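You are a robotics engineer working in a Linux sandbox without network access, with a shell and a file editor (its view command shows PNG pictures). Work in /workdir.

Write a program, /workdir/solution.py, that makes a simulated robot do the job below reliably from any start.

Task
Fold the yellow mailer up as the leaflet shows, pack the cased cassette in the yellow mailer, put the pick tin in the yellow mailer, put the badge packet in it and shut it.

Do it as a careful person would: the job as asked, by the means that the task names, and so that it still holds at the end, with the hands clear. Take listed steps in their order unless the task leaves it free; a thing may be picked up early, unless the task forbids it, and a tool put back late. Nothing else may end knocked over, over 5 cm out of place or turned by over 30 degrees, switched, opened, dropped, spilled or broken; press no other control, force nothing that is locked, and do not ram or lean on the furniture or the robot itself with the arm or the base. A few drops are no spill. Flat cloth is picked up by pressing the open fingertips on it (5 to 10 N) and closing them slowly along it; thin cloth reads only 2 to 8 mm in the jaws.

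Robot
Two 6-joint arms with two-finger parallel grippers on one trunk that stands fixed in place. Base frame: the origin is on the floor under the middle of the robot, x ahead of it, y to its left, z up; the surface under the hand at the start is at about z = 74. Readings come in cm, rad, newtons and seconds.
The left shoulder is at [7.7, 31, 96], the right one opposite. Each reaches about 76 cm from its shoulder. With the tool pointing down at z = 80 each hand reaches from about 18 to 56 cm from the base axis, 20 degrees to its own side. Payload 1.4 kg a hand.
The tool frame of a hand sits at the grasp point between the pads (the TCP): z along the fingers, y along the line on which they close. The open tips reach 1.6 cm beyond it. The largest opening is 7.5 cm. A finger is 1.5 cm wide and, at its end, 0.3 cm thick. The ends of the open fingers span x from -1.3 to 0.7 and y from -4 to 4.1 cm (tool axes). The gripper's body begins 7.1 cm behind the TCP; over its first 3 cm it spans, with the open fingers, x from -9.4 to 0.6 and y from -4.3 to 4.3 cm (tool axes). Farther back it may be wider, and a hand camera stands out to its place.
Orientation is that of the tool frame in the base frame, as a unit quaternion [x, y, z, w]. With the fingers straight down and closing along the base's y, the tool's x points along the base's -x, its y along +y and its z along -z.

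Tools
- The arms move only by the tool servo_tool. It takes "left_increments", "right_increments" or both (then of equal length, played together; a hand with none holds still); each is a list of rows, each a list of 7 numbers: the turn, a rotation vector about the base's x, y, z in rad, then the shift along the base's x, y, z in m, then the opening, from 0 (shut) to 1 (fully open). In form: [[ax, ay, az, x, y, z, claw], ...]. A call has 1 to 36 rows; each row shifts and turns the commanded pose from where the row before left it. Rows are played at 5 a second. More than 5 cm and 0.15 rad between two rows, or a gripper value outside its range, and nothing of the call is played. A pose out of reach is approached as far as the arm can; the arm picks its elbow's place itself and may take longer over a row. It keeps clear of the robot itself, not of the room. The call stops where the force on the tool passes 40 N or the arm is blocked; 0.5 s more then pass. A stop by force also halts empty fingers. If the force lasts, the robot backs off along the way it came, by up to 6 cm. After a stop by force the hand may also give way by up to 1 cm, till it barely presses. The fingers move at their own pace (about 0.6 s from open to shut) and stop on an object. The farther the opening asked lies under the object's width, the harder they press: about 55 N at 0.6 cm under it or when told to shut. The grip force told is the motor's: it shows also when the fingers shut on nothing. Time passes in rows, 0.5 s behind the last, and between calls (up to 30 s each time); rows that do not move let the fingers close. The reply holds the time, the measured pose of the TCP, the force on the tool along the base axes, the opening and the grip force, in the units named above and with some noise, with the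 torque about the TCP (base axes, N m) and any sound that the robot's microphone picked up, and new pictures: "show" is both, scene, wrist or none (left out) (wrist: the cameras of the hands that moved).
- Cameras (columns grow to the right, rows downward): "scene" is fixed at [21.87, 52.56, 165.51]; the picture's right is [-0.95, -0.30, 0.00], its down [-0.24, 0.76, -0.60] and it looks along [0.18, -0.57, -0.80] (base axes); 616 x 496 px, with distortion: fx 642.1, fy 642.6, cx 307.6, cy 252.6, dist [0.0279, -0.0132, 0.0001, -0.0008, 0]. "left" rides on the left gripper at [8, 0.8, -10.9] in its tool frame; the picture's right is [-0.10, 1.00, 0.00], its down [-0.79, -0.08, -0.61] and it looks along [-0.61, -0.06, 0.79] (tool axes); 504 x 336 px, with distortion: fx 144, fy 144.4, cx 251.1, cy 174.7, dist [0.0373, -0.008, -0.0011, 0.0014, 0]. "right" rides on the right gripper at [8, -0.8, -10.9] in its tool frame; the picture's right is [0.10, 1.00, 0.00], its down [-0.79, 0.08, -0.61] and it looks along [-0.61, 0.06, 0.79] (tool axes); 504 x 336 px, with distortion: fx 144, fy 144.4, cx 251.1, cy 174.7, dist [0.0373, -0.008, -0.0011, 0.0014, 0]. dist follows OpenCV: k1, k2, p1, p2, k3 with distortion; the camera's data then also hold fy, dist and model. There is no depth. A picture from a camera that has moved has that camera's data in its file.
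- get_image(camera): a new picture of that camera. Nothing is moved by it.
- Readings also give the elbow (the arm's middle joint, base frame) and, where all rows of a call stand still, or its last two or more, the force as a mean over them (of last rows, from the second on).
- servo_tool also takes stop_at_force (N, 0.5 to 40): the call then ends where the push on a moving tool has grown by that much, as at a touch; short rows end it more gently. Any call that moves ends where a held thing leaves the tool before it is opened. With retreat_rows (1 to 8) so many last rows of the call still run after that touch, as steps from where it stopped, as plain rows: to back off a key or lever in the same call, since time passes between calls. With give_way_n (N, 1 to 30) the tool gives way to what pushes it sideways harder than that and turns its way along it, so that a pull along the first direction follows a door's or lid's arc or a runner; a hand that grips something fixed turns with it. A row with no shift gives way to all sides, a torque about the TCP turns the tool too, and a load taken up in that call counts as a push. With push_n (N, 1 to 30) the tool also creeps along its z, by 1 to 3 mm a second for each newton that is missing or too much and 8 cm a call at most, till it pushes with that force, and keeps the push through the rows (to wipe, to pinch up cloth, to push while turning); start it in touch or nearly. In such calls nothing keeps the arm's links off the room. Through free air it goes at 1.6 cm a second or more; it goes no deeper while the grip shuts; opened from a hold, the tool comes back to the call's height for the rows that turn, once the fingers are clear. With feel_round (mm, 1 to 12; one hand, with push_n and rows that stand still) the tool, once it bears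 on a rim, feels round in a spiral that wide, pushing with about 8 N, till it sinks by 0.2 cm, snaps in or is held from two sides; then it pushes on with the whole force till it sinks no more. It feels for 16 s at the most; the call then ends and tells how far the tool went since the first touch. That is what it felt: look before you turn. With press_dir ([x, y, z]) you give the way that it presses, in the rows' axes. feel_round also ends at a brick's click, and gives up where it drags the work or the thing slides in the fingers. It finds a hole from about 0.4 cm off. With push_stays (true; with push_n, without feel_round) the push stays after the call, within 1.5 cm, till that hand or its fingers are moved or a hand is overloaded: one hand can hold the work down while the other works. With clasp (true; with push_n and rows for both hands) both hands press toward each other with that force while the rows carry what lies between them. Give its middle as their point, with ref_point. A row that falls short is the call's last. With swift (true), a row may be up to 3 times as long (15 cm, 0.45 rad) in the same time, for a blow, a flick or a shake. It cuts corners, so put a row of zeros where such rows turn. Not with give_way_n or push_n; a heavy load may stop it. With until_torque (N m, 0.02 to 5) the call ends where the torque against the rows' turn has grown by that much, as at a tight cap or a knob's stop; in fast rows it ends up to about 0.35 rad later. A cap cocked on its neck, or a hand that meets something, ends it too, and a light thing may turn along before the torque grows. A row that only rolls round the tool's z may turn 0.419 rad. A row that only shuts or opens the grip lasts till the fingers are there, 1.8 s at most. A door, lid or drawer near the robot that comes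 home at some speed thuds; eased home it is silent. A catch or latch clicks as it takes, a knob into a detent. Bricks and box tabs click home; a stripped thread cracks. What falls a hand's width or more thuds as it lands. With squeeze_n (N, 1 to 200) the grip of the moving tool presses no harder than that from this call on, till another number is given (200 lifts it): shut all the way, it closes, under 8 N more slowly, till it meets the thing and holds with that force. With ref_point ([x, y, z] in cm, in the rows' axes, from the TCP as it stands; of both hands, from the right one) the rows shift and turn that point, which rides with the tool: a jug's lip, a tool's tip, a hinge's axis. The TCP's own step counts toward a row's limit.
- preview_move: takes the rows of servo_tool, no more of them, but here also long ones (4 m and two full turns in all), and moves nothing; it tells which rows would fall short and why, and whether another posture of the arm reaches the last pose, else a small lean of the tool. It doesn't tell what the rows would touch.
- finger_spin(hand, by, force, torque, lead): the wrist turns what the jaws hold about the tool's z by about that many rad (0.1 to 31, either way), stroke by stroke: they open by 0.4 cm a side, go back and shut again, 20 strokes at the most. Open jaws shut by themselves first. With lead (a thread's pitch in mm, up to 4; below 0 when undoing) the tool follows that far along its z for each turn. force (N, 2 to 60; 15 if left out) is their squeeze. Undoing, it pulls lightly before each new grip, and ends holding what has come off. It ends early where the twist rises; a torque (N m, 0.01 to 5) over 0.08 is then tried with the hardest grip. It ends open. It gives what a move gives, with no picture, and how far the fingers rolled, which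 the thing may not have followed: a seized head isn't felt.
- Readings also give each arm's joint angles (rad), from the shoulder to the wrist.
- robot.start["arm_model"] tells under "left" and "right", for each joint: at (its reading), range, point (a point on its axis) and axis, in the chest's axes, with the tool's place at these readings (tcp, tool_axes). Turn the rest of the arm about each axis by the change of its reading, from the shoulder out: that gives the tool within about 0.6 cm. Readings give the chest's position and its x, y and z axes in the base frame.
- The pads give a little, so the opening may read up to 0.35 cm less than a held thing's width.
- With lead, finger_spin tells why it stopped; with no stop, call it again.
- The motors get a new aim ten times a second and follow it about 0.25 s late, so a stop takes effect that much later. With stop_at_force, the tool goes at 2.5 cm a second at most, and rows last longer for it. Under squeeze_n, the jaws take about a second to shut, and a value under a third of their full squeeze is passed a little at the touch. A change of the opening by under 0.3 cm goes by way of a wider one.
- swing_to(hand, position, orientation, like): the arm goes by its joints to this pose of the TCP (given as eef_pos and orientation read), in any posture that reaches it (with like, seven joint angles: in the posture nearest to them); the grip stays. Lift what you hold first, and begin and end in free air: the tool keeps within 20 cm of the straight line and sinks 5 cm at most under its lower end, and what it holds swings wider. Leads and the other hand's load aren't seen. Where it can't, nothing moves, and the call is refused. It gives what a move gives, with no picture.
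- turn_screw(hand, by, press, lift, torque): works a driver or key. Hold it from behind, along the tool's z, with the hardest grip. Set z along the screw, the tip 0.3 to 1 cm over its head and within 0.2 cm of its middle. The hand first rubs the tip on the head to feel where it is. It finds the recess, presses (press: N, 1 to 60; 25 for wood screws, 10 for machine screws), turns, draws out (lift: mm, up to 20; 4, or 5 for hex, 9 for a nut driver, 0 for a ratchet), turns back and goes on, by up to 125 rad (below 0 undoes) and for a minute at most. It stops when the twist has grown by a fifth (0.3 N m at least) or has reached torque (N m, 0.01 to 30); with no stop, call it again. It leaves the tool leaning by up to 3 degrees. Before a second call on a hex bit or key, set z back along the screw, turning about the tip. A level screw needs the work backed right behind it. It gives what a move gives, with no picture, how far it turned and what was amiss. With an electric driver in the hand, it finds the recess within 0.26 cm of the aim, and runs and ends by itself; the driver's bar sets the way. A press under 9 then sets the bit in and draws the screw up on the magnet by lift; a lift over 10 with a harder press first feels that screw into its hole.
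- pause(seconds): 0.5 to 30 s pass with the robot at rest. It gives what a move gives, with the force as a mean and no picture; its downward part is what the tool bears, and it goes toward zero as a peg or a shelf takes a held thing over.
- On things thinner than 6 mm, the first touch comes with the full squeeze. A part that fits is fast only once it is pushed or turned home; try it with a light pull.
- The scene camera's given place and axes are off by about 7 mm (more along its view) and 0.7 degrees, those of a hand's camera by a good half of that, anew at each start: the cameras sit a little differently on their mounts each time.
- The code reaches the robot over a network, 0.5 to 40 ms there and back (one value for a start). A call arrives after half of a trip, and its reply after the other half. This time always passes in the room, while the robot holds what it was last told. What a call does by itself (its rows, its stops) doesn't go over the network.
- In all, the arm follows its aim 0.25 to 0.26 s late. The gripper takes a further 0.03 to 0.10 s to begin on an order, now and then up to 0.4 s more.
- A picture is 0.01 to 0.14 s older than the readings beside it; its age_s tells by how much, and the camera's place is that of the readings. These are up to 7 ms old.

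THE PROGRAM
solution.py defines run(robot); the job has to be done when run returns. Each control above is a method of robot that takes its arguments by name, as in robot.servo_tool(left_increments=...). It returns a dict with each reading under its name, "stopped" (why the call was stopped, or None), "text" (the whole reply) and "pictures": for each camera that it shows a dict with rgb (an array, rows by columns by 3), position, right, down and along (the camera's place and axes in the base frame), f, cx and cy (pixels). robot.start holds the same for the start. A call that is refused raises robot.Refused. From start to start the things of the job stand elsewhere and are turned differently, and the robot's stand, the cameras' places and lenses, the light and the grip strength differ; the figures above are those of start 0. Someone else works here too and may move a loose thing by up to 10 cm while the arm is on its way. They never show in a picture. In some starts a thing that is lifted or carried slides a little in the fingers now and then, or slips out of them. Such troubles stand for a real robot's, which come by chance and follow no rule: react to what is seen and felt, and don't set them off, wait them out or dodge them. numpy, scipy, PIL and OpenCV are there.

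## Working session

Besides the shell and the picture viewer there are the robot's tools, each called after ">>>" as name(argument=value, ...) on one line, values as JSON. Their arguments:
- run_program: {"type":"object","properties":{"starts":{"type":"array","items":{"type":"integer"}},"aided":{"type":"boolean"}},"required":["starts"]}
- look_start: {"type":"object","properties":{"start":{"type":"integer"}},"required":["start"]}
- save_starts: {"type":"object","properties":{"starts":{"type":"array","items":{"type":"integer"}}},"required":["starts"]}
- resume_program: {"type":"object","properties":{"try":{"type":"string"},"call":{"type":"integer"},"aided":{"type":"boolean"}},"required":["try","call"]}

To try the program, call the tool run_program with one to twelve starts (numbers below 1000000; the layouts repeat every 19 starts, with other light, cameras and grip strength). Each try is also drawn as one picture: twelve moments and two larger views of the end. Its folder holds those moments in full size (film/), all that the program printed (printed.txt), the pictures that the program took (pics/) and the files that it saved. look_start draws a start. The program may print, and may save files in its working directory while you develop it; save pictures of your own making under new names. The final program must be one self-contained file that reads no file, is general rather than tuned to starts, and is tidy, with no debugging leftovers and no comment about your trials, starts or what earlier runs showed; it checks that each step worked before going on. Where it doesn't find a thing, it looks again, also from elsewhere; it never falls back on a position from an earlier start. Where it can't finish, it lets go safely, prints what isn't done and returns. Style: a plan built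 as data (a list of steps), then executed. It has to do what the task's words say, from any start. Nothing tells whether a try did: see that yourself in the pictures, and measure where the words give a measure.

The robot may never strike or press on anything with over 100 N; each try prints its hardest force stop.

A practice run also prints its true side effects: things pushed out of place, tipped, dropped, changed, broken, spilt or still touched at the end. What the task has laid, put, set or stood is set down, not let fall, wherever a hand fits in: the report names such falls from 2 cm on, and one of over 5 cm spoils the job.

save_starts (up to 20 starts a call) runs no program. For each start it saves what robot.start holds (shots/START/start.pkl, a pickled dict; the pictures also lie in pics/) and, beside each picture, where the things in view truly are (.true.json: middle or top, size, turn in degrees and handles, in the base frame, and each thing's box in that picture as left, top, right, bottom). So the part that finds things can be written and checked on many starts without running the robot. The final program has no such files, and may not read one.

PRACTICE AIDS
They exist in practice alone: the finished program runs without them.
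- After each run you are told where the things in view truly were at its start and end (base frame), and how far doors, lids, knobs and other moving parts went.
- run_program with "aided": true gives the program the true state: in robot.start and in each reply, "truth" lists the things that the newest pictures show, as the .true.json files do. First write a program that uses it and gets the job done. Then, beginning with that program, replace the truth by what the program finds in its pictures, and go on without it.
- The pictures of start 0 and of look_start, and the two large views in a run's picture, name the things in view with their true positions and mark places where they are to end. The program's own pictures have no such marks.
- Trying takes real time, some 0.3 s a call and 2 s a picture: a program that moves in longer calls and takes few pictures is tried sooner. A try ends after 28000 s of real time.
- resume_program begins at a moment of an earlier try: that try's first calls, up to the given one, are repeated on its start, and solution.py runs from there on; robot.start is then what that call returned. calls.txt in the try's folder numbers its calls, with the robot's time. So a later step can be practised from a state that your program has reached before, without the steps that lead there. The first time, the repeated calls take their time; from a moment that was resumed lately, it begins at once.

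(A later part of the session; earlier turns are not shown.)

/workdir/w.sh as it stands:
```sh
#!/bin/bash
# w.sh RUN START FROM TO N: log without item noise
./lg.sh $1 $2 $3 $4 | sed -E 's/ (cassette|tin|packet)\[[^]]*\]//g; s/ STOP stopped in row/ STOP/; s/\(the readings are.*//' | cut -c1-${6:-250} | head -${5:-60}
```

```bash
cd /workdir && for s in 210 202; do echo "--- $s"; ./w.sh 095 $s 11 12 45 200; done; cat dev/c_model.py
```

```text
--- 210
== 11 raise the back wall halfway call 167 t 182
168 1628>1594 R[8.9 9.2 12.4] d[0.2 -0.5 -0.4] F[2 -5 0] w3.01 (lF[-1 -6 20])
 LOOK17 pics..72 ok 0.71/482 0.3s M[36.3 2 74 -90.8] err[0.3 0.7 0.2] 
172 1628>1596 R[9.1 8.9 5] d[0 -0.2 -0.1] F[1 -2 3] w3.01 (lF[-1 -6 19])
173 1628>1597 R[9 8.9 4.9] d[0.1 -0.2 0.1] F[-1 0 1] w0.20 (lF[-2 -6 19])
174 1629>978 L[-16.7 -2.2 10] d[0.2 0.2 0.5] F[1 -1 -4] w7.50
175 1637 R[9.1 3.7 5.1] d[0 -0.3 0] F[0 -1 2] w0.20 | bw=85
176 1639 R[9.1 7.3 5.5] d[0 -0.1 0.1] F[3 -6 -1] w0.20 | bw=46
177 1641 R[9 7.8 5.5] d[0 -0.1 0.2] F[2 -4 0] w0.20
178 1645>1610 R[9.1 7.6 5.3] d[0 -0.1 0.1] F[0 -1 1] w2.99 | bw=38
179 1645>1611 R[9.2 6.2 11.5] d[-0.1 -0.1 0.8] F[0 -1 -2] w2.99
 LOOK18 pics..75 ok 0.73/531 0.4s M[36.5 2.1 74.1 -90.8] err[0.2 0.6 0.2] bw=39(38)
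# Not yet done: raise the back wall halfway.
183 1628>1594 R[8.9 8.2 12.8] d[0.2 -0.4 -0.4] F[-2 2 2] w2.99
 LOOK19 pics..78 ok 0.72/560 0.3s M[36.5 2.1 74.1 -90.9] err[0.2 0.6 0.1] 
187 1628>1596 R[9.1 8.2 5.3] d[0.1 -0.4 0] F[1 1 1] w2.99
188 1628>1597 R[9.1 8.1 5.1] d[0.1 -0.3 0.2] F[0 0 1] w0.18
189 1637 R[9 3 5] d[0.1 -0.4 -0.4] F[1 -2 5] w0.18 | bw=92
190 1639 R[9 6.7 5.4] d[0.1 -0.1 0.2] F[2 -6 -1] w0.18 | bw=50
191 1641 R[8.9 12.1 5.5] d[0.1 0.3 0.2] F[3 -5 0] w0.18 M[40.9 1.5 74.2 -91 0]
192 1645>1610 R[9.1 6.7 5.3] d[0.1 0.2 0.2] F[2 -2 1] w2.99 | bw=44
193 1645>1611 R[9.2 5.9 11.6] d[-0.1 -0.1 0.8] F[1 1 -1] w2.99
 LOOK20 pics..81 ok 0.73/529 0.4s M[41.2 2.1 74.1 -90.6] err[0.2 0.6 0.4] bw=44(44)
== 12 stand the front wall up call 196 t 214
197 1693 R[14 0 13.6] d[0 0 0.4] F[-2 3 1] w2.99 L[-12.1 -10 12.8] d[0.1 0 0.2] F[-2 -1 -1] w4.00
198 1694 L[-8.4 -12.1 5.6] d[-0.1 0 -0.1] F[1 2 -4] w4.00
 LOOK21 pics..84 ok 0.72/671 0.4s M[41.2 1.9 74 -90.3] err[0.2 0.4 0.7] fw=22(22)
202 1699 L[-5.2 -10.2 2.3] d[0.2 0.1 0.2] F[-2 -1 5] w4.00
203 1701 L[-4.6 -8.1 4.8] d[-0.3 -0.5 -0.7] F[1 -1 1] w0.26 | fw=55 M[41.7 1 74.4 -91 2]
204 1705 L[-4.5 -6.5 4.6] d[-0.5 -0.9 -1.1] F[0 -4 4] w0.26 | fw=123 bw=41 M[37.7 0.9 74.3 -90 1]
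 LOOK22 pics..87 ok 0.77/495 0.4s M[38.1 1.3 74.1 -90.2] err[0.4 0.4 -0.2] fw=120(123)
208 1711>1040 R[4.7 3.1 1.4] d[-0.1 -0.1 0.1] F[-1 -1 1] w1.51
209 1711>1042 R[4.5 3.3 0.3] d[0.1 -0.2 -2.1] F[3 -4 10] w1.51
210 1711>1042 R[4.5 3.3 0.3] d[0 -0.3 -2.5] F[2 -2 11] w1.51
211 1711>1042 R[4.5 3.3 0.3] d[0.1 -0.2 -2.8] F[2 -3 13] w1.51
212 1713 L[-5.1 -0.4 3] d[0.2 2.5 -1.1] F[-3 2 9] w3.84 g3 (rF[2 -4 12]) | lfe=-6 fw=138 rfe=-6 bw=32
213 1715 L[-4.9 -0.3 2.4] d[0 2.8 -2] F[-5 0 13] w3.87 g3 (rF[3 -4 12]) | lfe=-16 fw=143 rfe=-16
214 1716>292 (rF[3 -4 14]) (lF[-4 -3 14]) | lfe=-20 rfe=-20
215 1718 L[-8.1 -6.2 9.8] d[0.1 0.3 0.3] F[0 -1 -3] w3.83 (rF[2 -2 12]) | lfe=-8 fw=86 rfe=-8
216 1722>1078 L[-21.3 -4.3 17.4] d[0 -0.1 0] F[-3 -4 -3] w3.91 (rF[3 -3 13])
 LOOK23 pics..90 ok 0.82/476 1.2s M[38.1 1.8 74 -90.9] err[0.2 0.7 0.1] fw=84(86) rfe=-7(-8) lfe=-9(-8)
# stopped before 13 t 253.6
--- 202
== 11 raise the back wall halfway call 177 t 203
178 1628>1594 R[9.1 8 12.4] d[0 -0.2 -0.1] F[1 -3 -1] w3.00 (lF[-1 -6 16])
 LOOK16 pics..72 ok 0.73/531 0.3s M[35.4 -3.4 73.9 -92.1] err[-0.5 0.1 -0.1] 
182 1628>1596 R[9.1 8.1 5.5] d[0.1 -0.3 -0.2] F[0 0 1] w3.00 (lF[-2 -5 16])
183 1628>1597 R[9.1 8 5.3] d[0 -0.2 0] F[0 -1 1] w0.17 (lF[-2 -6 16]) | rbe=90
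184 1629>978 L[-15.9 -3 10.4] d[0 0.1 0.2] F[0 0 -3] w7.49
185 1637 R[9 3 5] d[0.1 -0.6 -0.7] F[1 -1 6] w0.17 | bw=92
186 1639 R[9 6.6 5.7] d[0.2 -0.2 -0.1] F[1 -3 -2] w0.17 | bw=48 M[35.8 -3 74.2 -94 0]
187 1641 R[9.3 12.5 5.7] d[0 0 0.1] F[3 -5 -2] w0.17 M[41.1 -3.7 74.2 -91 0]
188 1645>1610 R[9.1 6.7 5.5] d[0.1 0 0.1] F[1 -1 0] w3.00 | bw=44
189 1645>1611 R[9.3 5.9 11.9] d[-0.2 -0.2 0.5] F[-1 2 -2] w3.00
 LOOK17 pics..75 ok 0.78/619 0.4s M[40.5 -3.7 74 -91.4] err[-0.6 0 -0.4] bw=44(44)
== 12 stand the front wall up call 192 t 221
193 1693 R[13.9 0.1 13.8] d[0.1 -0.1 0.2] F[-2 0 -1] w3.00 L[-12.1 -9.9 12.9] d[0.1 0 0.1] F[-4 -4 -1] w4.01
194 1694 L[-8.4 -12 5.6] d[-0.1 -0.1 -0.1] F[1 0 1] w4.01
 LOOK18 pics..78 ok 0.73/821 0.5s M[40.5 -3.8 73.9 -91.2] err[-0.6 -0.1 -0.2] fw=23(23)
198 1699 L[-5.1 -10.1 2.5] d[0.1 0 0.1] F[-3 -1 3] w4.01
199 1701 L[-4.5 -8 4.9] d[-0.4 -0.6 -0.7] F[0 -1 0] w0.26 | fw=54 M[41.9 -4.5 74.5 -92 2]
200 1705 L[-3.9 -7 4.7] d[-0.7 -1.1 -1.1] F[-2 -6 6] w0.26 | bw=40 fw=120 M[37.6 -4.7 74.3 -90 1]
 LOOK19 pics..81 ok 0.74/467 0.4s M[37 -4.8 74 -90.3] err[-0.6 -0.1 -0.3] fw=118(120)
204 1711>1040 R[4.6 3.4 1.7] d[0 -0.3 -0.2] F[-1 0 2] w1.48
205 1711>1042 R[4.4 3.4 0] d[0.2 -0.3 -1.8] F[1 -3 9] w1.48
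206 1711>1042 R[4.4 3.4 -0.1] d[0.2 -0.4 -2.2] F[0 1 11] w1.48
207 1711>1042 R[4.4 3.4 -0.1] d[0.2 -0.3 -2.5] F[2 -2 13] w1.48
208 1713 L[-4.9 -0.4 3.1] d[0 2.4 -1.3] F[-4 -6 9] w3.89 g3 (rF[2 -2 12]) | bw=32 lfe=-6 rfe=-6 fw=138
209 1715 L[-4.8 -0.2 2.6] d[-0.1 2.6 -2.4] F[-5 -6 14] w3.89 g4 | lfe=-16 rfe=-16 fw=143
210 1716>292 (lF[-4 -4 13]) | lfe=-22 rfe=-22
211 1718 L[-7.9 -5.8 9.8] d[-0.1 -0.1 0.3] F[0 1 -1] w3.83 (rF[3 -3 13]) | lfe=-9 rfe=-9 fw=86
212 1722>1078 L[-21.3 -3.5 17.2] d[-0.1 0.1 0.2] F[-1 0 -1] w3.98 (rF[2 -2 12])
 LOOK20 pics..84 ok 0.76/464 1.3s M[37 -4.4 74 -90.8] err[-0.7 0.1 0.2] fw=84(86) rfe=-8(-9) lfe=-7(-9)
# stopped before 13 t 261.6

# ---------------------------------------------------------------- the mailer
# Its frame has the origin under the middle of the base, x to the right and y toward the lid.
# The base's own fold angle tells how far the weight of the lid has rocked the mailer back.

CARD = 0.3


def mirrored(half):
    return half + [(-x, y) for x, y in half[::-1]]


def cut_pattern():
    """Each panel's parent, the way it sticks out, its crease's distance that way, and its flat outline."""
    panels = {
        "base": (None, -Y, -5.9, mirrored([(9.32, -5.9), (9.32, 5.9)])),
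        "front wall": ("base", -Y, 5.9, mirrored([(0.2, -12.1), (0.8, -12.4), (1.1, -13.15), (9, -13.15), (9, -5.9)])),
        "back wall": ("base", Y, 5.9, mirrored([(9, 5.9), (9, 13.2)])),
        "lid": ("back wall", Y, 13.2, mirrored([(8.3, 13.2), (8.3, 24.75)])),
        "tuck": ("lid", Y, 24.75, mirrored([(7.85, 24.75), (7.8, 29.5), (7.5, 30.5), (6.8, 31.2), (5.8, 31.55)])),
    }
    ear = [(9, 6.2), (14, 6.2), (14.35, 6.6), (14.35, 11.4), (11.9, 12.8), (9, 13)]
    inner = [(17.32, -5.6), (24.25, -5.35), (24.25, -4.1), (24.55, -4.1), (24.55, -2.1), (24.25, -2.1)]
    wing = [(8.18, 13.45), (9.5, 13.7), (10.7, 14.3), (12, 15.3), (13.3, 16.7), (14.6, 18.3), (14.6, 21.75),
            (8.18, 24.1)]
    for side, sign in SIDES.items():
        for name, parent, crease, outline in [
            ("front ear", "front wall", 9, [(x, -y) for x, y in ear[::-1]]),
            ("back ear", "back wall", 9, ear),
            ("outer wall", "base", 9.32, [(9.32, -6), (16.63, -6), (16.63, 6), (9.32, 6)]),
            ("wall top", f"{side} outer wall", 16.63, [(16.63, -5.65), (17.32, -5.65), (17.32, 5.65), (16.63, 5.65)]),
            ("inner wall", f"{side} wall top", 17.32, inner + [(x, -y) for x, y in inner[::-1]]),
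            ("lid wing", "lid", 8.18, wing),
        ]:
            panels[f"{side} {name}"] = (parent, sign * X, crease, [(sign * x, y) for x, y in outline[::sign]])
    return panels


PANELS = cut_pattern()


def placement(name, folds):
    """Takes a panel from its place in the flat blank to its place under these fold angles."""
    if name is None:
        return np.eye(4)
    parent, outward, crease, _ = PANELS[name]
    return placement(parent, folds) @ about(outward * crease + Z * CARD / 2, np.cross(outward, Z), folds.get(name, 0))


def spot(name, folds, x, y, z=0.0):
    """Where a point of a panel gets to; z is 0 on its outer face."""
    return carry(placement(name, folds), [x, y, z])
```

```bash
cd /workdir && for s in 210 208 202; do echo "-- $s"; awk '{if($4=="get_image")n++; if($4=="pause"||$4=="swing_to") print $0, "pics so far", n}' runs/094_start$s/calls.txt | head -24; done; ls runs/094_start210/pics/*.png | wc -l; cat mont.py
```

```text
-- 210
99 99.4 s swing_to pics so far 42
100 100.1 s swing_to pics so far 42
176 184.9 s swing_to pics so far 72
177 185.6 s swing_to pics so far 72
182 193.2 s swing_to pics so far 72
183 193.9 s swing_to pics so far 72
273 311.1 s pause pics so far 105
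297 340.4 s swing_to pics so far 114
298 341.1 s swing_to pics so far 114
304 350.1 s swing_to pics so far 114
305 350.8 s swing_to pics so far 114
320 368.2 s swing_to pics so far 120
321 368.9 s swing_to pics so far 120
336 386.2 s swing_to pics so far 126
337 386.9 s swing_to pics so far 126
352 404.2 s swing_to pics so far 132
353 405.0 s swing_to pics so far 132
368 422.6 s swing_to pics so far 138
369 423.3 s swing_to pics so far 138
-- 208
212 240.6 s pause pics so far 81
213 241.8 s swing_to pics so far 81
214 242.5 s swing_to pics so far 81
232 269.0 s swing_to pics so far 87
233 269.7 s swing_to pics so far 87
254 300.9 s pause pics so far 96
318 390.1 s swing_to pics so far 120
319 391.3 s swing_to pics so far 120
321 392.7 s swing_to pics so far 120
322 393.4 s swing_to pics so far 120
328 401.8 s swing_to pics so far 120
329 402.4 s swing_to pics so far 120
371 449.6 s swing_to pics so far 132
372 450.3 s swing_to pics so far 132
-- 202
212 253.0 s pause pics so far 81
214 254.8 s swing_to pics so far 81
215 255.5 s swing_to pics so far 81
221 265.0 s swing_to pics so far 81
222 265.8 s swing_to pics so far 81
237 282.8 s swing_to pics so far 87
238 283.5 s swing_to pics so far 87
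253 300.6 s swing_to pics so far 93
254 301.3 s swing_to pics so far 93
269 318.8 s swing_to pics so far 99
270 319.6 s swing_to pics so far 99
292 352.7 s pause pics so far 108
360 450.9 s swing_to pics so far 132
361 451.6 s swing_to pics so far 132
404 501.4 s swing_to pics so far 144
405 502.7 s swing_to pics so far 144
144
import sys,cv2,numpy as np
# usage: mont.py out cols scale files...
out,cols,sc=sys.argv[1],int(sys.argv[2]),float(sys.argv[3]); ims=[]
for f in sys.argv[4:]:
    crop=None
    if ':' in f: f,c=f.split(':'); crop=list(map(int,c.split(',')))
    i=cv2.imread(f)
    if crop: i=i[crop[1]:crop[3],crop[0]:crop[2]]
    i=cv2.resize(i,None,fx=sc,fy=sc,interpolation=cv2.INTER_CUBIC if sc>1 else cv2.INTER_AREA)
    cv2.putText(i,f.split('/')[-1][:-4],(3,14),0,.5,(255,0,0),1); ims.append(i)
h=max(i.shape[0] for i in ims);w=max(i.shape[1] for i in ims)
ims=[np.pad(i,((0,h-i.shape[0]),(0,w-i.shape[1]),(0,0))) for i in ims]
while len(ims)%cols: ims.append(np.zeros_like(ims[0]))
cv2.imwrite(out,np.vstack([np.hstack(ims[k:k+cols]) for k in range(0,len(ims),cols)]))
```

```bash
cd /workdir && cat dev/d_sight.py
```

```text
# ---------------------------------------------------------------- pictures

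def beads(*rods):
    """Rows of (x, y, z, radius) strung along rods, each given by its two end balls."""
    return np.vstack([np.linspace(a, b, 2 + int(np.linalg.norm(np.subtract(a, b)[:3]) / min(a[3], b[3])))
                      for a, b in rods])


def arm_balls(arm, pose, opening):
    """Balls that cover an arm whose tool is at this pose."""
    joints, axes = arm.links(arm.solve(arm.command_for(pose))[0])[:2]
    motor = joints[4] + 6.5 * np.sign(arm.axes[4, 0]) * axes[4]
    links = beads(*[([*a, 6.0], [*b, 5.5]) for a, b in zip(joints[:3], joints[1:4])],
                  ([*joints[3], 4.5], [*motor, 4.5]), ([*joints[4], 4.0], [*motor, 4.5]))
    rods = [((-4.4, 0, -11, 3.6), (-4.4, 0, -21, 4.0)), ((0, 0, -11, 1.2), (8, 0, -11, 1.2)),
            ((8, -0.8, -11, 2.2), (8, 0.8, -11, 2.2))]
    rods += [((x, -3.6, -8.3, 2.3), (x, 3.6, -8.3, 2.3)) for x in (-1, -4.4, -7.8)]
    rods += [((0, sign * (opening / 2 + 0.2), 1.1, 1.0), (x, sign * (opening / 2 + 1.3), -6.2, 2.0))
             for sign in (-1, 1) for x in (-0.5, -3.5, -6.5)]
    hand = beads(*rods)
    return np.vstack([links, np.c_[carry(pose, hand[:, :3]), hand[:, 3]]])


def robot_balls(hands):
    """Balls that cover the robot, to tell which parts of a picture it hides."""
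    shelf = beads(*[((x, -40, 83.2, 4.8), (x, 40, 83.2, 4.8)) for x in (12.7, 6, -1)])
    return np.vstack([shelf, *[arm_balls(hands.arm[side], hands.pose(side), hands.width(side)) for side in SIDES]])


class View:
    """A picture with its camera, and how the errors of arms and mounts displace that camera."""

    COARSE = 4

    def __init__(self, picture, slope, errors, balls):
        self.rgb = cv2.GaussianBlur(picture["rgb"].astype(np.float32), (0, 0), 0.6)
        self.given = frame(picture["position"], np.c_[picture["right"], picture["down"], picture["along"]])
        self.lens = np.array([[picture["f"], 0, picture["cx"]], [0, picture["fy"], picture["cy"]], [0, 0, 1]])
        self.dist = np.array(picture["dist"], float)
        self.slope = slope
        self.displace(slope @ errors)
        green, blue = self.rgb[..., 1], self.rgb[..., 2]
        yellow = (np.minimum(green, self.rgb[..., 0]) - blue) / (green + 12)
        self.layers = np.dstack([yellow, np.log(green + 12), self.clear_range(balls)])
        some = self.rgb[::6, ::6].reshape(-1, 3)
        grey = some[(some.min(1) > 0.62 * some.max(1)) & (some.min(1) > 50) & (some.max(1) < 245)]
        white = np.median(np.r_[grey / grey[:, 1:2], np.ones((20, 3))], 0)
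        self.hsv = cv2.cvtColor((self.rgb / white / 255).astype(np.float32), cv2.COLOR_RGB2HSV)

    def displace(self, six):
        self.pose = frame(self.given[:3, 3] + six[:3], spin(six[3:]) @ self.given[:3, :3])
        self.eye = self.pose[:3, 3]

    def rays(self, pixels):
        flat = cv2.undistortPoints(np.asarray(pixels, float).reshape(-1, 1, 2), self.lens, self.dist)[:, 0]
        rays = np.c_[flat, np.ones(len(flat))] @ self.pose[:3, :3].T
        return rays / np.linalg.norm(rays, axis=1, keepdims=True)

    def pixels(self, points):
        """Where points show in the picture; far outside it if they are not in front of the lens."""
        local = carry(invert(self.pose), points)
        depth = np.maximum(local[..., 2], 1e-3)
        x, y = local[..., 0] / depth, local[..., 1] / depth
        k1, k2, p1, p2, _ = self.dist
        r2 = x * x + y * y
        radial = 1 + k1 * r2 + k2 * r2 * r2
        flat = np.stack([x * radial + 2 * p1 * x * y + p2 * (r2 + 2 * x * x),
                         y * radial + 2 * p2 * x * y + p1 * (r2 + 2 * y * y)], -1)
        limit = 1.1 * np.sum((self.lens[:2, 2] / self.lens[0, 0]) ** 2)
        return np.where((r2 < limit)[..., None], flat * np.diag(self.lens)[:2] + self.lens[:2, 2], -1e4)

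    def clear_range(self, balls):
        """For each pixel, how far the camera sees before the robot is in the way."""
        height, width = self.rgb.shape[:2]
        grid = (np.mgrid[:height // self.COARSE, :width // self.COARSE] + 0.5) * self.COARSE - 0.5
        rays = self.rays(np.dstack(grid[::-1]))
        clear = np.full(len(rays), 500.0)
        for *centre, radius in balls:
            centre = centre - self.eye
            distance = np.linalg.norm(centre)
            if distance > radius + 2.5:
                covered = rays @ centre > np.sqrt(distance ** 2 - radius ** 2)
                clear[covered] = np.minimum(clear[covered], distance - radius / 2)
        clear = clear.reshape(grid.shape[1:]).astype(np.float32)
        return cv2.resize(clear, (width, height), interpolation=cv2.INTER_NEAREST)

    def sample(self, pixels, layers=None):
        pixels = pixels.astype(np.float32)
        return cv2.remap(self.layers if layers is None else layers, pixels[..., 0], pixels[..., 1], cv2.INTER_LINEAR)


# ---------------------------------------------------------------- finding the mailer

class Outline:
    """Points along the edges of all panels, and a map that tells which panel lies where in the blank."""

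    SCALE, MARGIN = 10, 36
    NAMES = list(PANELS)
    GRID = np.array([[x, y, 0] for x in np.arange(-24, 25, 3) for y in np.arange(-12, 32, 2.5)], float)

    def __init__(self):
        self.map = np.full([2 * self.SCALE * self.MARGIN] * 2, 255, np.uint8)
        owner, points, tangents = [], [], []
        for index, (_, _, _, corners) in enumerate(PANELS.values()):
            corners = np.array(corners, float)
            cv2.fillPoly(self.map, [np.round((corners + self.MARGIN) * self.SCALE).astype(np.int32)], index)
            for a, b in zip(corners, np.roll(corners, -1, 0)):
                count = int(np.linalg.norm(b - a) / 0.8)
                for share in (np.arange(count) + 0.5) / max(count, 1):
                    owner.append(index)
                    points.append([*(a + share * (b - a)), CARD / 2])
                    tangents.append([*unit(b - a), 0])
        self.owner, self.points, self.tangents = np.array(owner), np.array(points), np.array(tangents)
        self.hangs_on = np.eye(len(PANELS), dtype=bool)
        for index, (parent, *_) in enumerate(PANELS.values()):
            if parent:
                self.hangs_on[index] |= self.hangs_on[self.NAMES.index(parent)]

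    def panel_at(self, xy):
        cells = np.clip(np.round((xy + self.MARGIN) * self.SCALE), 0, len(self.map) - 1).astype(int)
        return self.map[cells[..., 1], cells[..., 0]]

    def first_hit(self, poses, eye, targets):
        """The first panel on the way from the eye through each target, and how far past the target it is."""
        rotations = poses[:, :3, :3]
        origins = np.einsum("kji,kj->ki", rotations, eye - poses[:, :3, 3])[:, None]
        rays = (targets - eye) @ rotations
        share = (CARD / 2 - origins[..., 2]) / (rays[..., 2] + 1e-9)
        hit = self.panel_at(origins[..., :2] + share[..., None] * rays[..., :2]) == np.arange(len(poses))[:, None]
        share = np.where(hit & (share > 0), share, np.inf)
        return share.argmin(0), (share.min(0) - 1) * np.linalg.norm(targets - eye, axis=1)

    def edges(self, poses, eye, among=None):
        """Visible edge points: their panel, place, the way across the edge, and whether no card is behind."""
        chosen = slice(None) if among is None else among[self.owner]
        owner = self.owner[chosen]
        rotations = poses[owner, :3, :3]
        points = np.einsum("nij,nj->ni", rotations, self.points[chosen]) + poses[owner, :3, 3]
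        tangents = np.einsum("nij,nj->ni", rotations, self.tangents[chosen])
        normals = rotations[:, :, 2]
        across = np.cross(tangents, points - eye)
        broadside = np.linalg.norm(across, axis=1) / np.linalg.norm(points - eye, axis=1)
        across /= np.linalg.norm(across, axis=1, keepdims=True)
        across *= np.sign((across * np.cross(tangents, normals)).sum(1))[:, None]
        inner = points - 0.1 * across
        points = points + CARD / 2 * normals * np.clip(4 * (across * normals).sum(1), -1, 1)[:, None]
        behind, beyond = self.first_hit(poses, eye, points + 0.3 * across)
        level = (abs((poses[behind, :3, 2] * normals).sum(1)) > 0.95) & (abs(beyond) < 1.5)
        seen = (self.first_hit(poses, eye, inner)[1] > -0.5) & (beyond > -0.7) & ~level & (broadside > 0.3)
        return owner[seen], points[seen], across[seen], np.isinf(beyond[seen])


def edge_profiles(view, points, across, free, reach):
    """Searches across each edge point: offsets in cm, edge strength at each, and the pixels to a cm."""
    centre = view.pixels(points)
    step = (view.pixels(points + 0.02 * across) - centre) / 0.02
    scale = np.linalg.norm(step, axis=1, keepdims=True) + 1e-6
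    span = np.clip(scale * reach, 2.0, 45.0)
    offsets = np.linspace(-1, 1, 25) * span
    half = np.maximum(1.3, span / 12)
    before, after = (view.sample(centre[:, None] + (offsets + shift)[..., None] * (step / scale)[:, None])
                     for shift in (-half, half))
    rim = (before[..., 0] - after[..., 0] - 0.08) / 0.25 * (before[..., 0] > 0.45)
    fold = (abs(before[..., 1] - after[..., 1]) - 0.04) / 0.2 * (np.minimum(before, after)[..., 0] > 0.4)
    shown = np.minimum(before, after)[..., 2] > np.linalg.norm(points - view.eye, axis=1)[:, None]
    shown &= shown[:, 12:13]
    return offsets / scale, np.maximum(np.where(free[:, None], rim, fold), 0) * shown, scale[:, 0], shown[:, 12]


class Mailer:
    """What is known of the mailer, and of the errors of arms and cameras, from all pictures so far."""

    PER_ARM = len(Kinematics.SPREAD)
    WOBBLE = np.r_[[0.09] * 3, np.radians([0.16] * 3)]

    def __init__(self, hands):
        self.hands = hands
        self.outline = Outline()
        self.pose = frame((38, 0, TABLE))
        self.folds, self.locked = dict.fromkeys(PANELS, 0.0), {"base"}
        spread = np.r_[Kinematics.SPREAD, Kinematics.SPREAD, [0.6] * 3, np.radians([0.5] * 3)]
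        self.errors, self.certainty = np.zeros(len(spread)), np.diag(spread ** -2.0)

    def columns(self, side):
        first = list(SIDES).index(side) * self.PER_ARM
        return slice(first, first + self.PER_ARM)

    def view(self, camera, picture):
        slope = np.zeros((6, len(self.errors)))
        if camera in SIDES:
            arm = self.hands.arm[camera]
            tool, part = arm.sensitivity(arm.solve(self.hands.read_pose(camera))[0])
            part = lever(picture["position"] - tool[:3, 3]) @ part
            part[:, -6:] = np.kron(np.eye(2), tool[:3, :3])
            slope[:, self.columns(camera)] = part
        else:
            slope[:, -6:] = np.eye(6)
        return View(picture, slope, self.errors, robot_balls(self.hands))

    def covers(self, points):
        """Which points, given in the mailer's frame, lie under the flat blank."""
        return self.outline.panel_at(points[..., :2]) < 255

    def panel_poses(self, **changed):
        return np.array([self.pose @ placement(name, {**self.folds, **changed}) for name in PANELS])

    def search(self, views, radius, swing):
        """Finds the mailer on the table, within a radius and a turn of where it was, by the yellow in the pictures."""
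        owner = self.outline.panel_at(Outline.GRID[:, :2])
        flat, owner = Outline.GRID[owner < 255], owner[owner < 255]
        poses = np.array([placement(name, self.folds) for name in PANELS])[owner]
        points = np.einsum("nij,nj->ni", poses[:, :3, :3], flat) + poses[:, :3, 3]
        for cell, angle in ((2.5, 10), (1, 3)):
            steps = np.arange(-round(radius / cell), round(radius / cell) + 1) * cell
            shifts, best = np.array([[x, y, 0] for x in steps for y in steps]), (-np.inf, None)
            for yaw in np.arange(-round(swing / angle), round(swing / angle) + 1) * angle:
                pose = level(self.pose) @ frame(rotation=turn(Z, yaw))
                places, score = carry(pose, points) + shifts[:, None], 0
                for view in views:
                    seen = view.sample(view.pixels(places))
                    shown = seen[..., 2] > np.linalg.norm(places - view.eye, axis=2)
                    score = score + (np.clip((seen[..., 0] - 0.55) * 10, -1, 1) * shown).sum(1)
                best = max(best, (score.max(), frame(shifts[score.argmax()]) @ pose), key=lambda entry: entry[0])
            self.pose, radius, swing = best[1], 3, 9

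    def track(self, views, doubt, ranges):
        """Fits the pose, known to within doubt, and the folds named in ranges; tells if the pictures bear it out."""
        pose, folds = self.pose, self.folds
        spread = (doubt, doubt, 0.1, 1, 1, 3 * doubt)
        rockings = (0, folds["back wall"]) if 8 < folds["back wall"] < 70 else (0,)
        for radius, swing in ((0, 0), (12, 40), (20, 80)):
            fits = []
            for rocked in rockings:
                self.pose, self.folds = level(pose), {**folds, "base": rocked}
                if radius:
                    self.search(views, radius, swing)
                loose = self.settle(views, spread, ranges)
                found, count = np.array([self.support([view]) for view in views]).T
                fits.append((found.sum() / (count.sum() + 15), self.pose, self.folds, loose, found > 0.5 * count))
            share, self.pose, self.folds, loose, agrees = max(fits, key=lambda entry: entry[0])
            if share > 0.55:
                good = [view for view, agreed in zip(views, agrees) if agreed]
                self.errors, self.certainty = self.fit(good, (1, 0.6, 0.4, 0.3), spread, loose)
                for side in SIDES:
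                    self.hands.arm[side].error = self.errors[self.columns(side)]
                for view in views:
                    view.displace(view.slope @ self.errors)
                return True
        self.pose, self.folds = pose, folds
        return False

    def settle(self, views, spread, ranges):
        """Fits the sure panels first, then each unsure fold, then all together; returns the slack of the folds."""
        loose = dict.fromkeys(("base", "back wall"), 8) if self.folds["base"] else {}
        ranges = {name: limits for name, limits in ranges.items() if name not in loose}
        sure = ~self.outline.hangs_on[:, [Outline.NAMES.index(name) for name in ranges]].any(1)
        self.fit(views, np.geomspace(1.5 * spread[0] + 0.5, 0.5, int(5 + 2 * spread[0])), spread, loose, sure)
        guesses = [{}]
        if any(PANELS[name][0] in ranges for name in ranges):
            guesses += [dict(zip(ranges, ends)) for ends in zip(*ranges.values())]
        self.folds.update(max((self.scan(views, ranges, guess) for guess in guesses), key=lambda entry: entry[0])[1])
        loose.update(dict.fromkeys(ranges, 6))
        self.fit(views, (1, 0.7, 0.5, 0.4), spread, loose)
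        return loose

    def support(self, views, name=None, **changed):
        """How many of the visible edge points of a panel and those on it lie on an edge, and how many there are."""
        among = self.outline.hangs_on[:, Outline.NAMES.index(name or "base")]
        poses, found, count = self.panel_poses(**changed), 0.0, 0
        for view in views:
            _, points, across, free = self.outline.edges(poses, view.eye, among)
            if len(points):
                offsets, strength, _, shown = edge_profiles(view, points, across, free, 0.3)
                found += (np.minimum(strength, 1) * (1 - 0.3 * np.linspace(-1, 1, 25) ** 2)).max(1).sum()
                count += shown.sum()
        return found, count

    def scan(self, views, ranges, guess):
        """From a guess, finds fold by fold the angles that the pictures bear out best; returns a score and these."""
        folds = dict(guess)
        for name, (low, high) in ranges.items():
            angles = np.arange(low, high + 1, 4.0)
            found, count = np.array([self.support(views, name, **{**folds, name: angle}) for angle in angles]).T
            folds[name] = angles[np.argmax(found - 0.45 * count - abs(angles - self.folds[name]) / 30)]
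        found, count = self.support(views, **folds)
        return found - 0.45 * count, folds

    def fit(self, views, reaches, doubt, loose=(), among=None):
        """Moves pose and folds onto the edges seen, and returns what these tell of the errors."""
        known, first = len(self.errors), 6 + len(PANELS)
        slack = [dict(loose).get(name, 0.05 if name in self.locked else 1.5) for name in PANELS]
        spread = np.r_[doubt[:3], np.radians([*doubt[3:], *slack]), np.ones(known), np.tile(self.WOBBLE, len(views))]
        shared = slice(first, first + known)
        prior = np.diag(spread ** -2.0)
        prior[shared, shared] = self.certainty
        start, start_folds, change = self.pose, np.array(list(self.folds.values())), np.zeros(len(spread))
        for reach in reaches:
            normal, pull, poses = prior.copy(), -prior @ change, self.panel_poses()
            for index, view in enumerate(views):
                own = slice(first + known + 6 * index, first + known + 6 * index + 6)
                view.displace(view.slope @ (self.errors + change[shared]) + change[own])
                rows, offsets, weights = self.measure(view, poses, reach, among)
                mapping = np.zeros((first + 6, len(spread)))
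                mapping[:first, :first] = np.eye(first)
                mapping[first:, shared], mapping[first:, own] = view.slope, np.eye(6)
                normal += mapping.T @ (rows.T * weights @ rows) @ mapping
                pull += mapping.T @ (rows.T * weights @ offsets)
            change += np.linalg.solve(normal, pull)
            self.pose = frame(start[:3, 3] + change[:3], spin(change[3:6]) @ start[:3, :3])
            self.folds = dict(zip(PANELS, start_folds + np.degrees(change[6:first])))
        return self.errors + change[shared], np.linalg.inv(np.linalg.inv(normal)[shared, shared])

    def measure(self, view, poses, reach, among):
        """Offsets of the edges in a picture, their weights, and how pose, folds and camera would move them."""
        owner, points, across, free = self.outline.edges(poses, view.eye, among)
        offsets, strength, scale, _ = edge_profiles(view, points, across, free, reach)
        peak = np.minimum(strength, 1.5) * (1 - 0.6 * np.linspace(-1, 1, 25) ** 2)
        near = abs(np.arange(25) - peak.argmax(1)[:, None]) <= 1 + 12 / np.clip(scale * reach, 2, 45)[:, None]
        offset = (offsets * near * strength ** 3).sum(1) / ((near * strength ** 3).sum(1) + 1e-9)
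        noise = (0.6 / scale) ** 2 + np.where(free, 0.12, 0.3) ** 2 + (0.25 * reach) ** 2
        weights = np.minimum(peak.max(1), 1) / noise / (1 + offset ** 2 / (0.1 * reach ** 2 + (0.8 / scale) ** 2))
        moment = np.cross(points, across)
        hinges = np.zeros((len(points), len(PANELS)))
        for index, (_, outward, crease, _) in enumerate(PANELS.values()):
            axis, pivot = poses[index, :3, :3] @ np.cross(outward, Z), carry(poses[index], outward * crease)
            hinges[:, index] = (moment - np.cross(pivot, across)) @ axis * self.outline.hangs_on[owner, index]
        rows = np.c_[across, moment - np.cross(self.pose[:3, 3], across), hinges,
                     -across, np.cross(view.eye, across) - moment]
        return rows, offset, weights
```

```bash
cd /workdir && ls runs/094_start210/pics/*.png | sed -n '100,125p' | xargs -n1 basename | tr '\n' ' '; P=runs/094_start210/pics; f(){ ls $P/$(printf %03d $1)_*.png; }; python3 mont.py /tmp/m.png 3 0.8 $(for i in 103 104 105 106 107 108 109 110 111 112 113 114; do f $i; done)
```

```text
275_scene.png 276_right.png 277_left.png 280_scene.png 281_right.png 282_left.png 286_scene.png 287_right.png 288_left.png 300_scene.png 301_right.png 302_left.png 305_scene.png 306_right.png 307_left.png 311_scene.png 312_right.png 313_left.png 331_scene.png 332_right.png 333_left.png 336_scene.png 337_right.png 338_left.png 347_scene.png 348_right.png ls: cannot access 'runs/094_start210/pics/103_*.png': No such file or directory
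ls: cannot access 'runs/094_start210/pics/104_*.png': No such file or directory
ls: cannot access 'runs/094_start210/pics/105_*.png': No such file or directory
ls: cannot access 'runs/094_start210/pics/106_*.png': No such file or directory
ls: cannot access 'runs/094_start210/pics/107_*.png': No such file or directory
ls: cannot access 'runs/094_start210/pics/108_*.png': No such file or directory
ls: cannot access 'runs/094_start210/pics/109_*.png': No such file or directory
ls: cannot access 'runs/094_start210/pics/110_*.png': No such file or directory
ls: cannot access 'runs/094_start210/pics/111_*.png': No such file or directory
```

View /tmp/m.png

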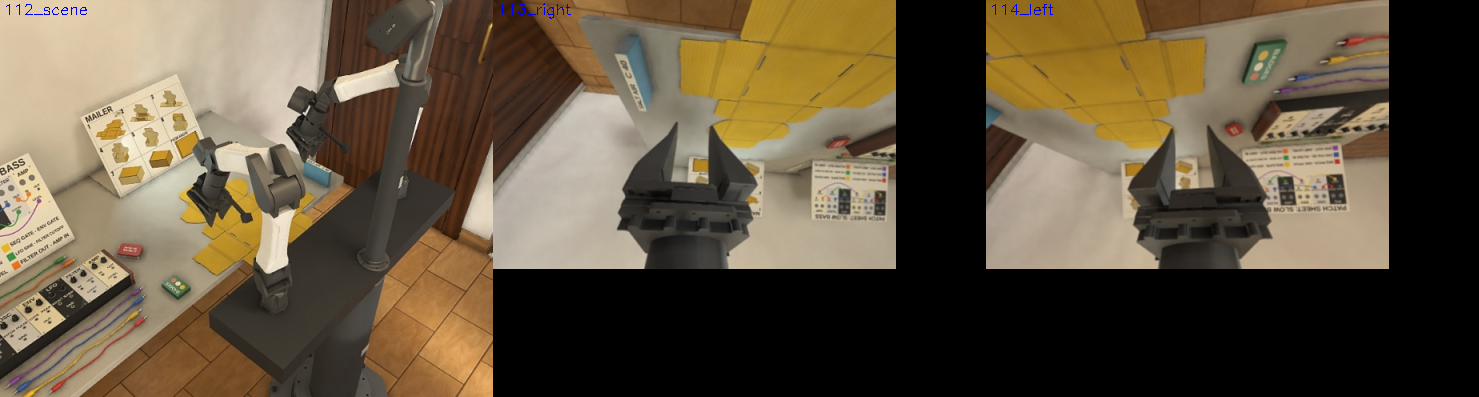

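```bash
cd /workdir && P=runs/094_start210/pics; ls $P/*.png | sed -n '94,99p' | xargs -n1 basename | tr '\n' ' '; python3 mont.py /tmp/m.png 3 0.8 $(ls $P/*.png | sed -n '97,111p')
```

```text
259_scene.png 260_right.png 261_left.png 263_scene.png 264_right.png 265_left.png 
```

View /tmp/m.png

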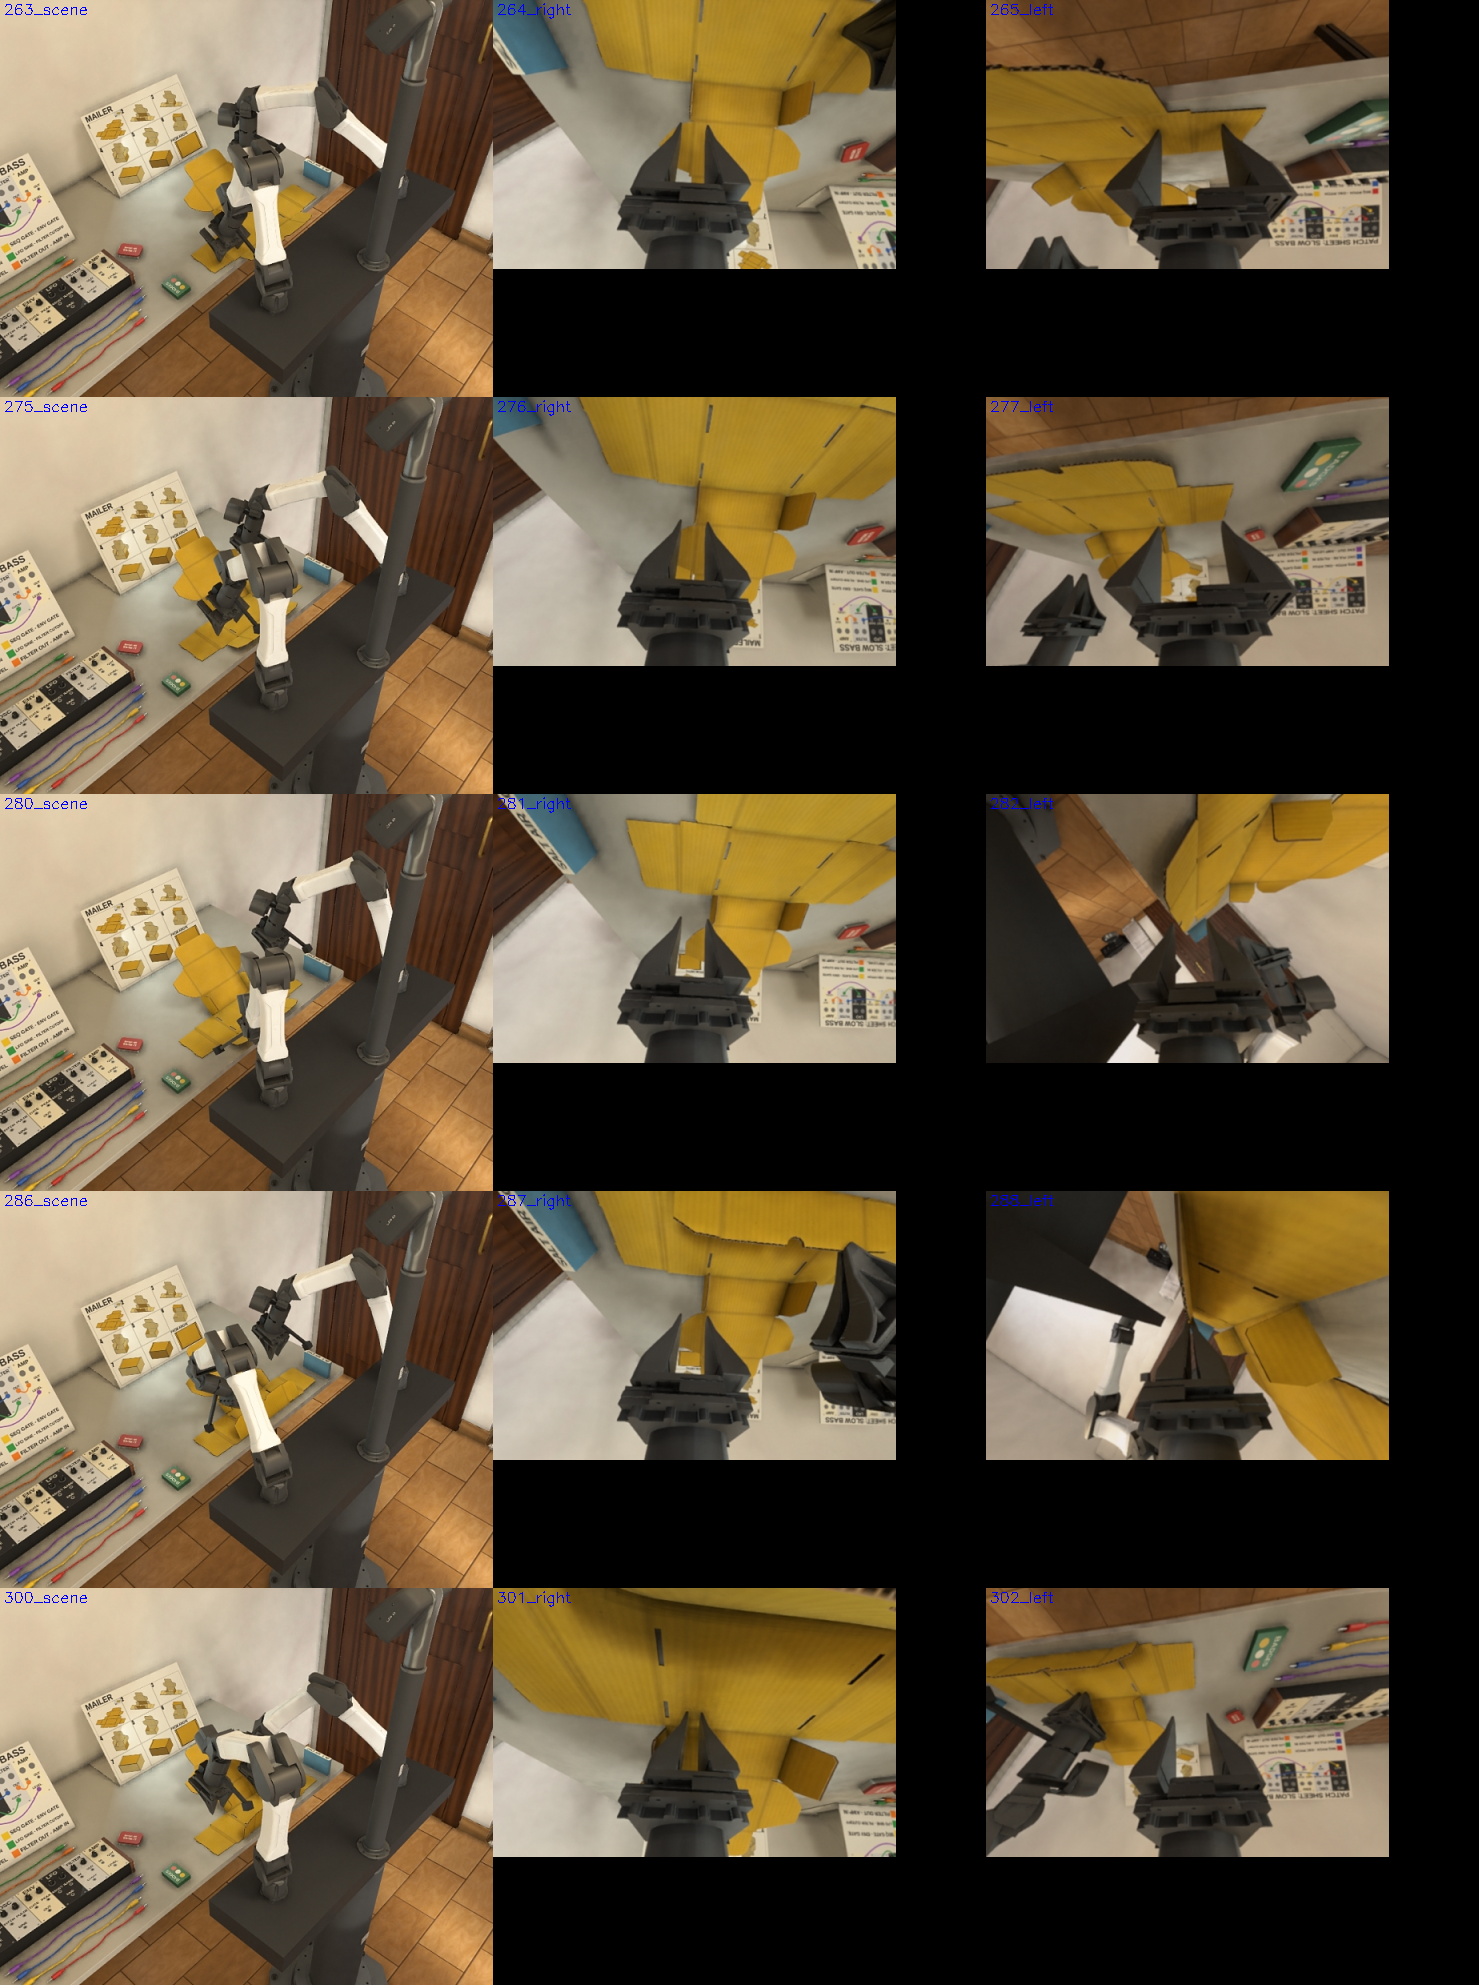

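```bash
cd /workdir && P=runs/094_start210/pics; python3 mont.py /tmp/m.png 3 0.8 $(ls $P/*.png | sed -n '112,123p'); sed -n '268,306p' runs/094_start210/calls.txt | tr '\n' ';'
```

```text
268 293.6 s servo_tool;269 294.3 s servo_tool;270 295.0 s servo_tool;271 297.5 s servo_tool;272 298.6 s servo_tool;273 311.1 s pause;274 314.2 s servo_tool;275 317.5 s servo_tool;276 317.5 s get_image;277 317.6 s get_image;278 317.6 s get_image;279 321.0 s servo_tool;280 323.3 s servo_tool;281 323.3 s get_image;282 323.3 s get_image;283 323.3 s get_image;284 325.9 s servo_tool;285 327.4 s servo_tool;286 329.3 s servo_tool;287 329.3 s get_image;288 329.3 s get_image;289 329.3 s get_image;290 331.4 s servo_tool;291 332.9 s servo_tool;292 333.6 s servo_tool;293 334.3 s servo_tool;294 335.0 s servo_tool;295 335.7 s servo_tool;296 339.1 s servo_tool;297 340.4 s swing_to;298 341.1 s swing_to;299 342.2 s servo_tool;300 343.3 s servo_tool;301 344.4 s servo_tool;302 345.5 s servo_tool;303 349.3 s servo_tool;304 350.1 s swing_to;305 350.8 s swing_to;306 350.8 s get_image;
```

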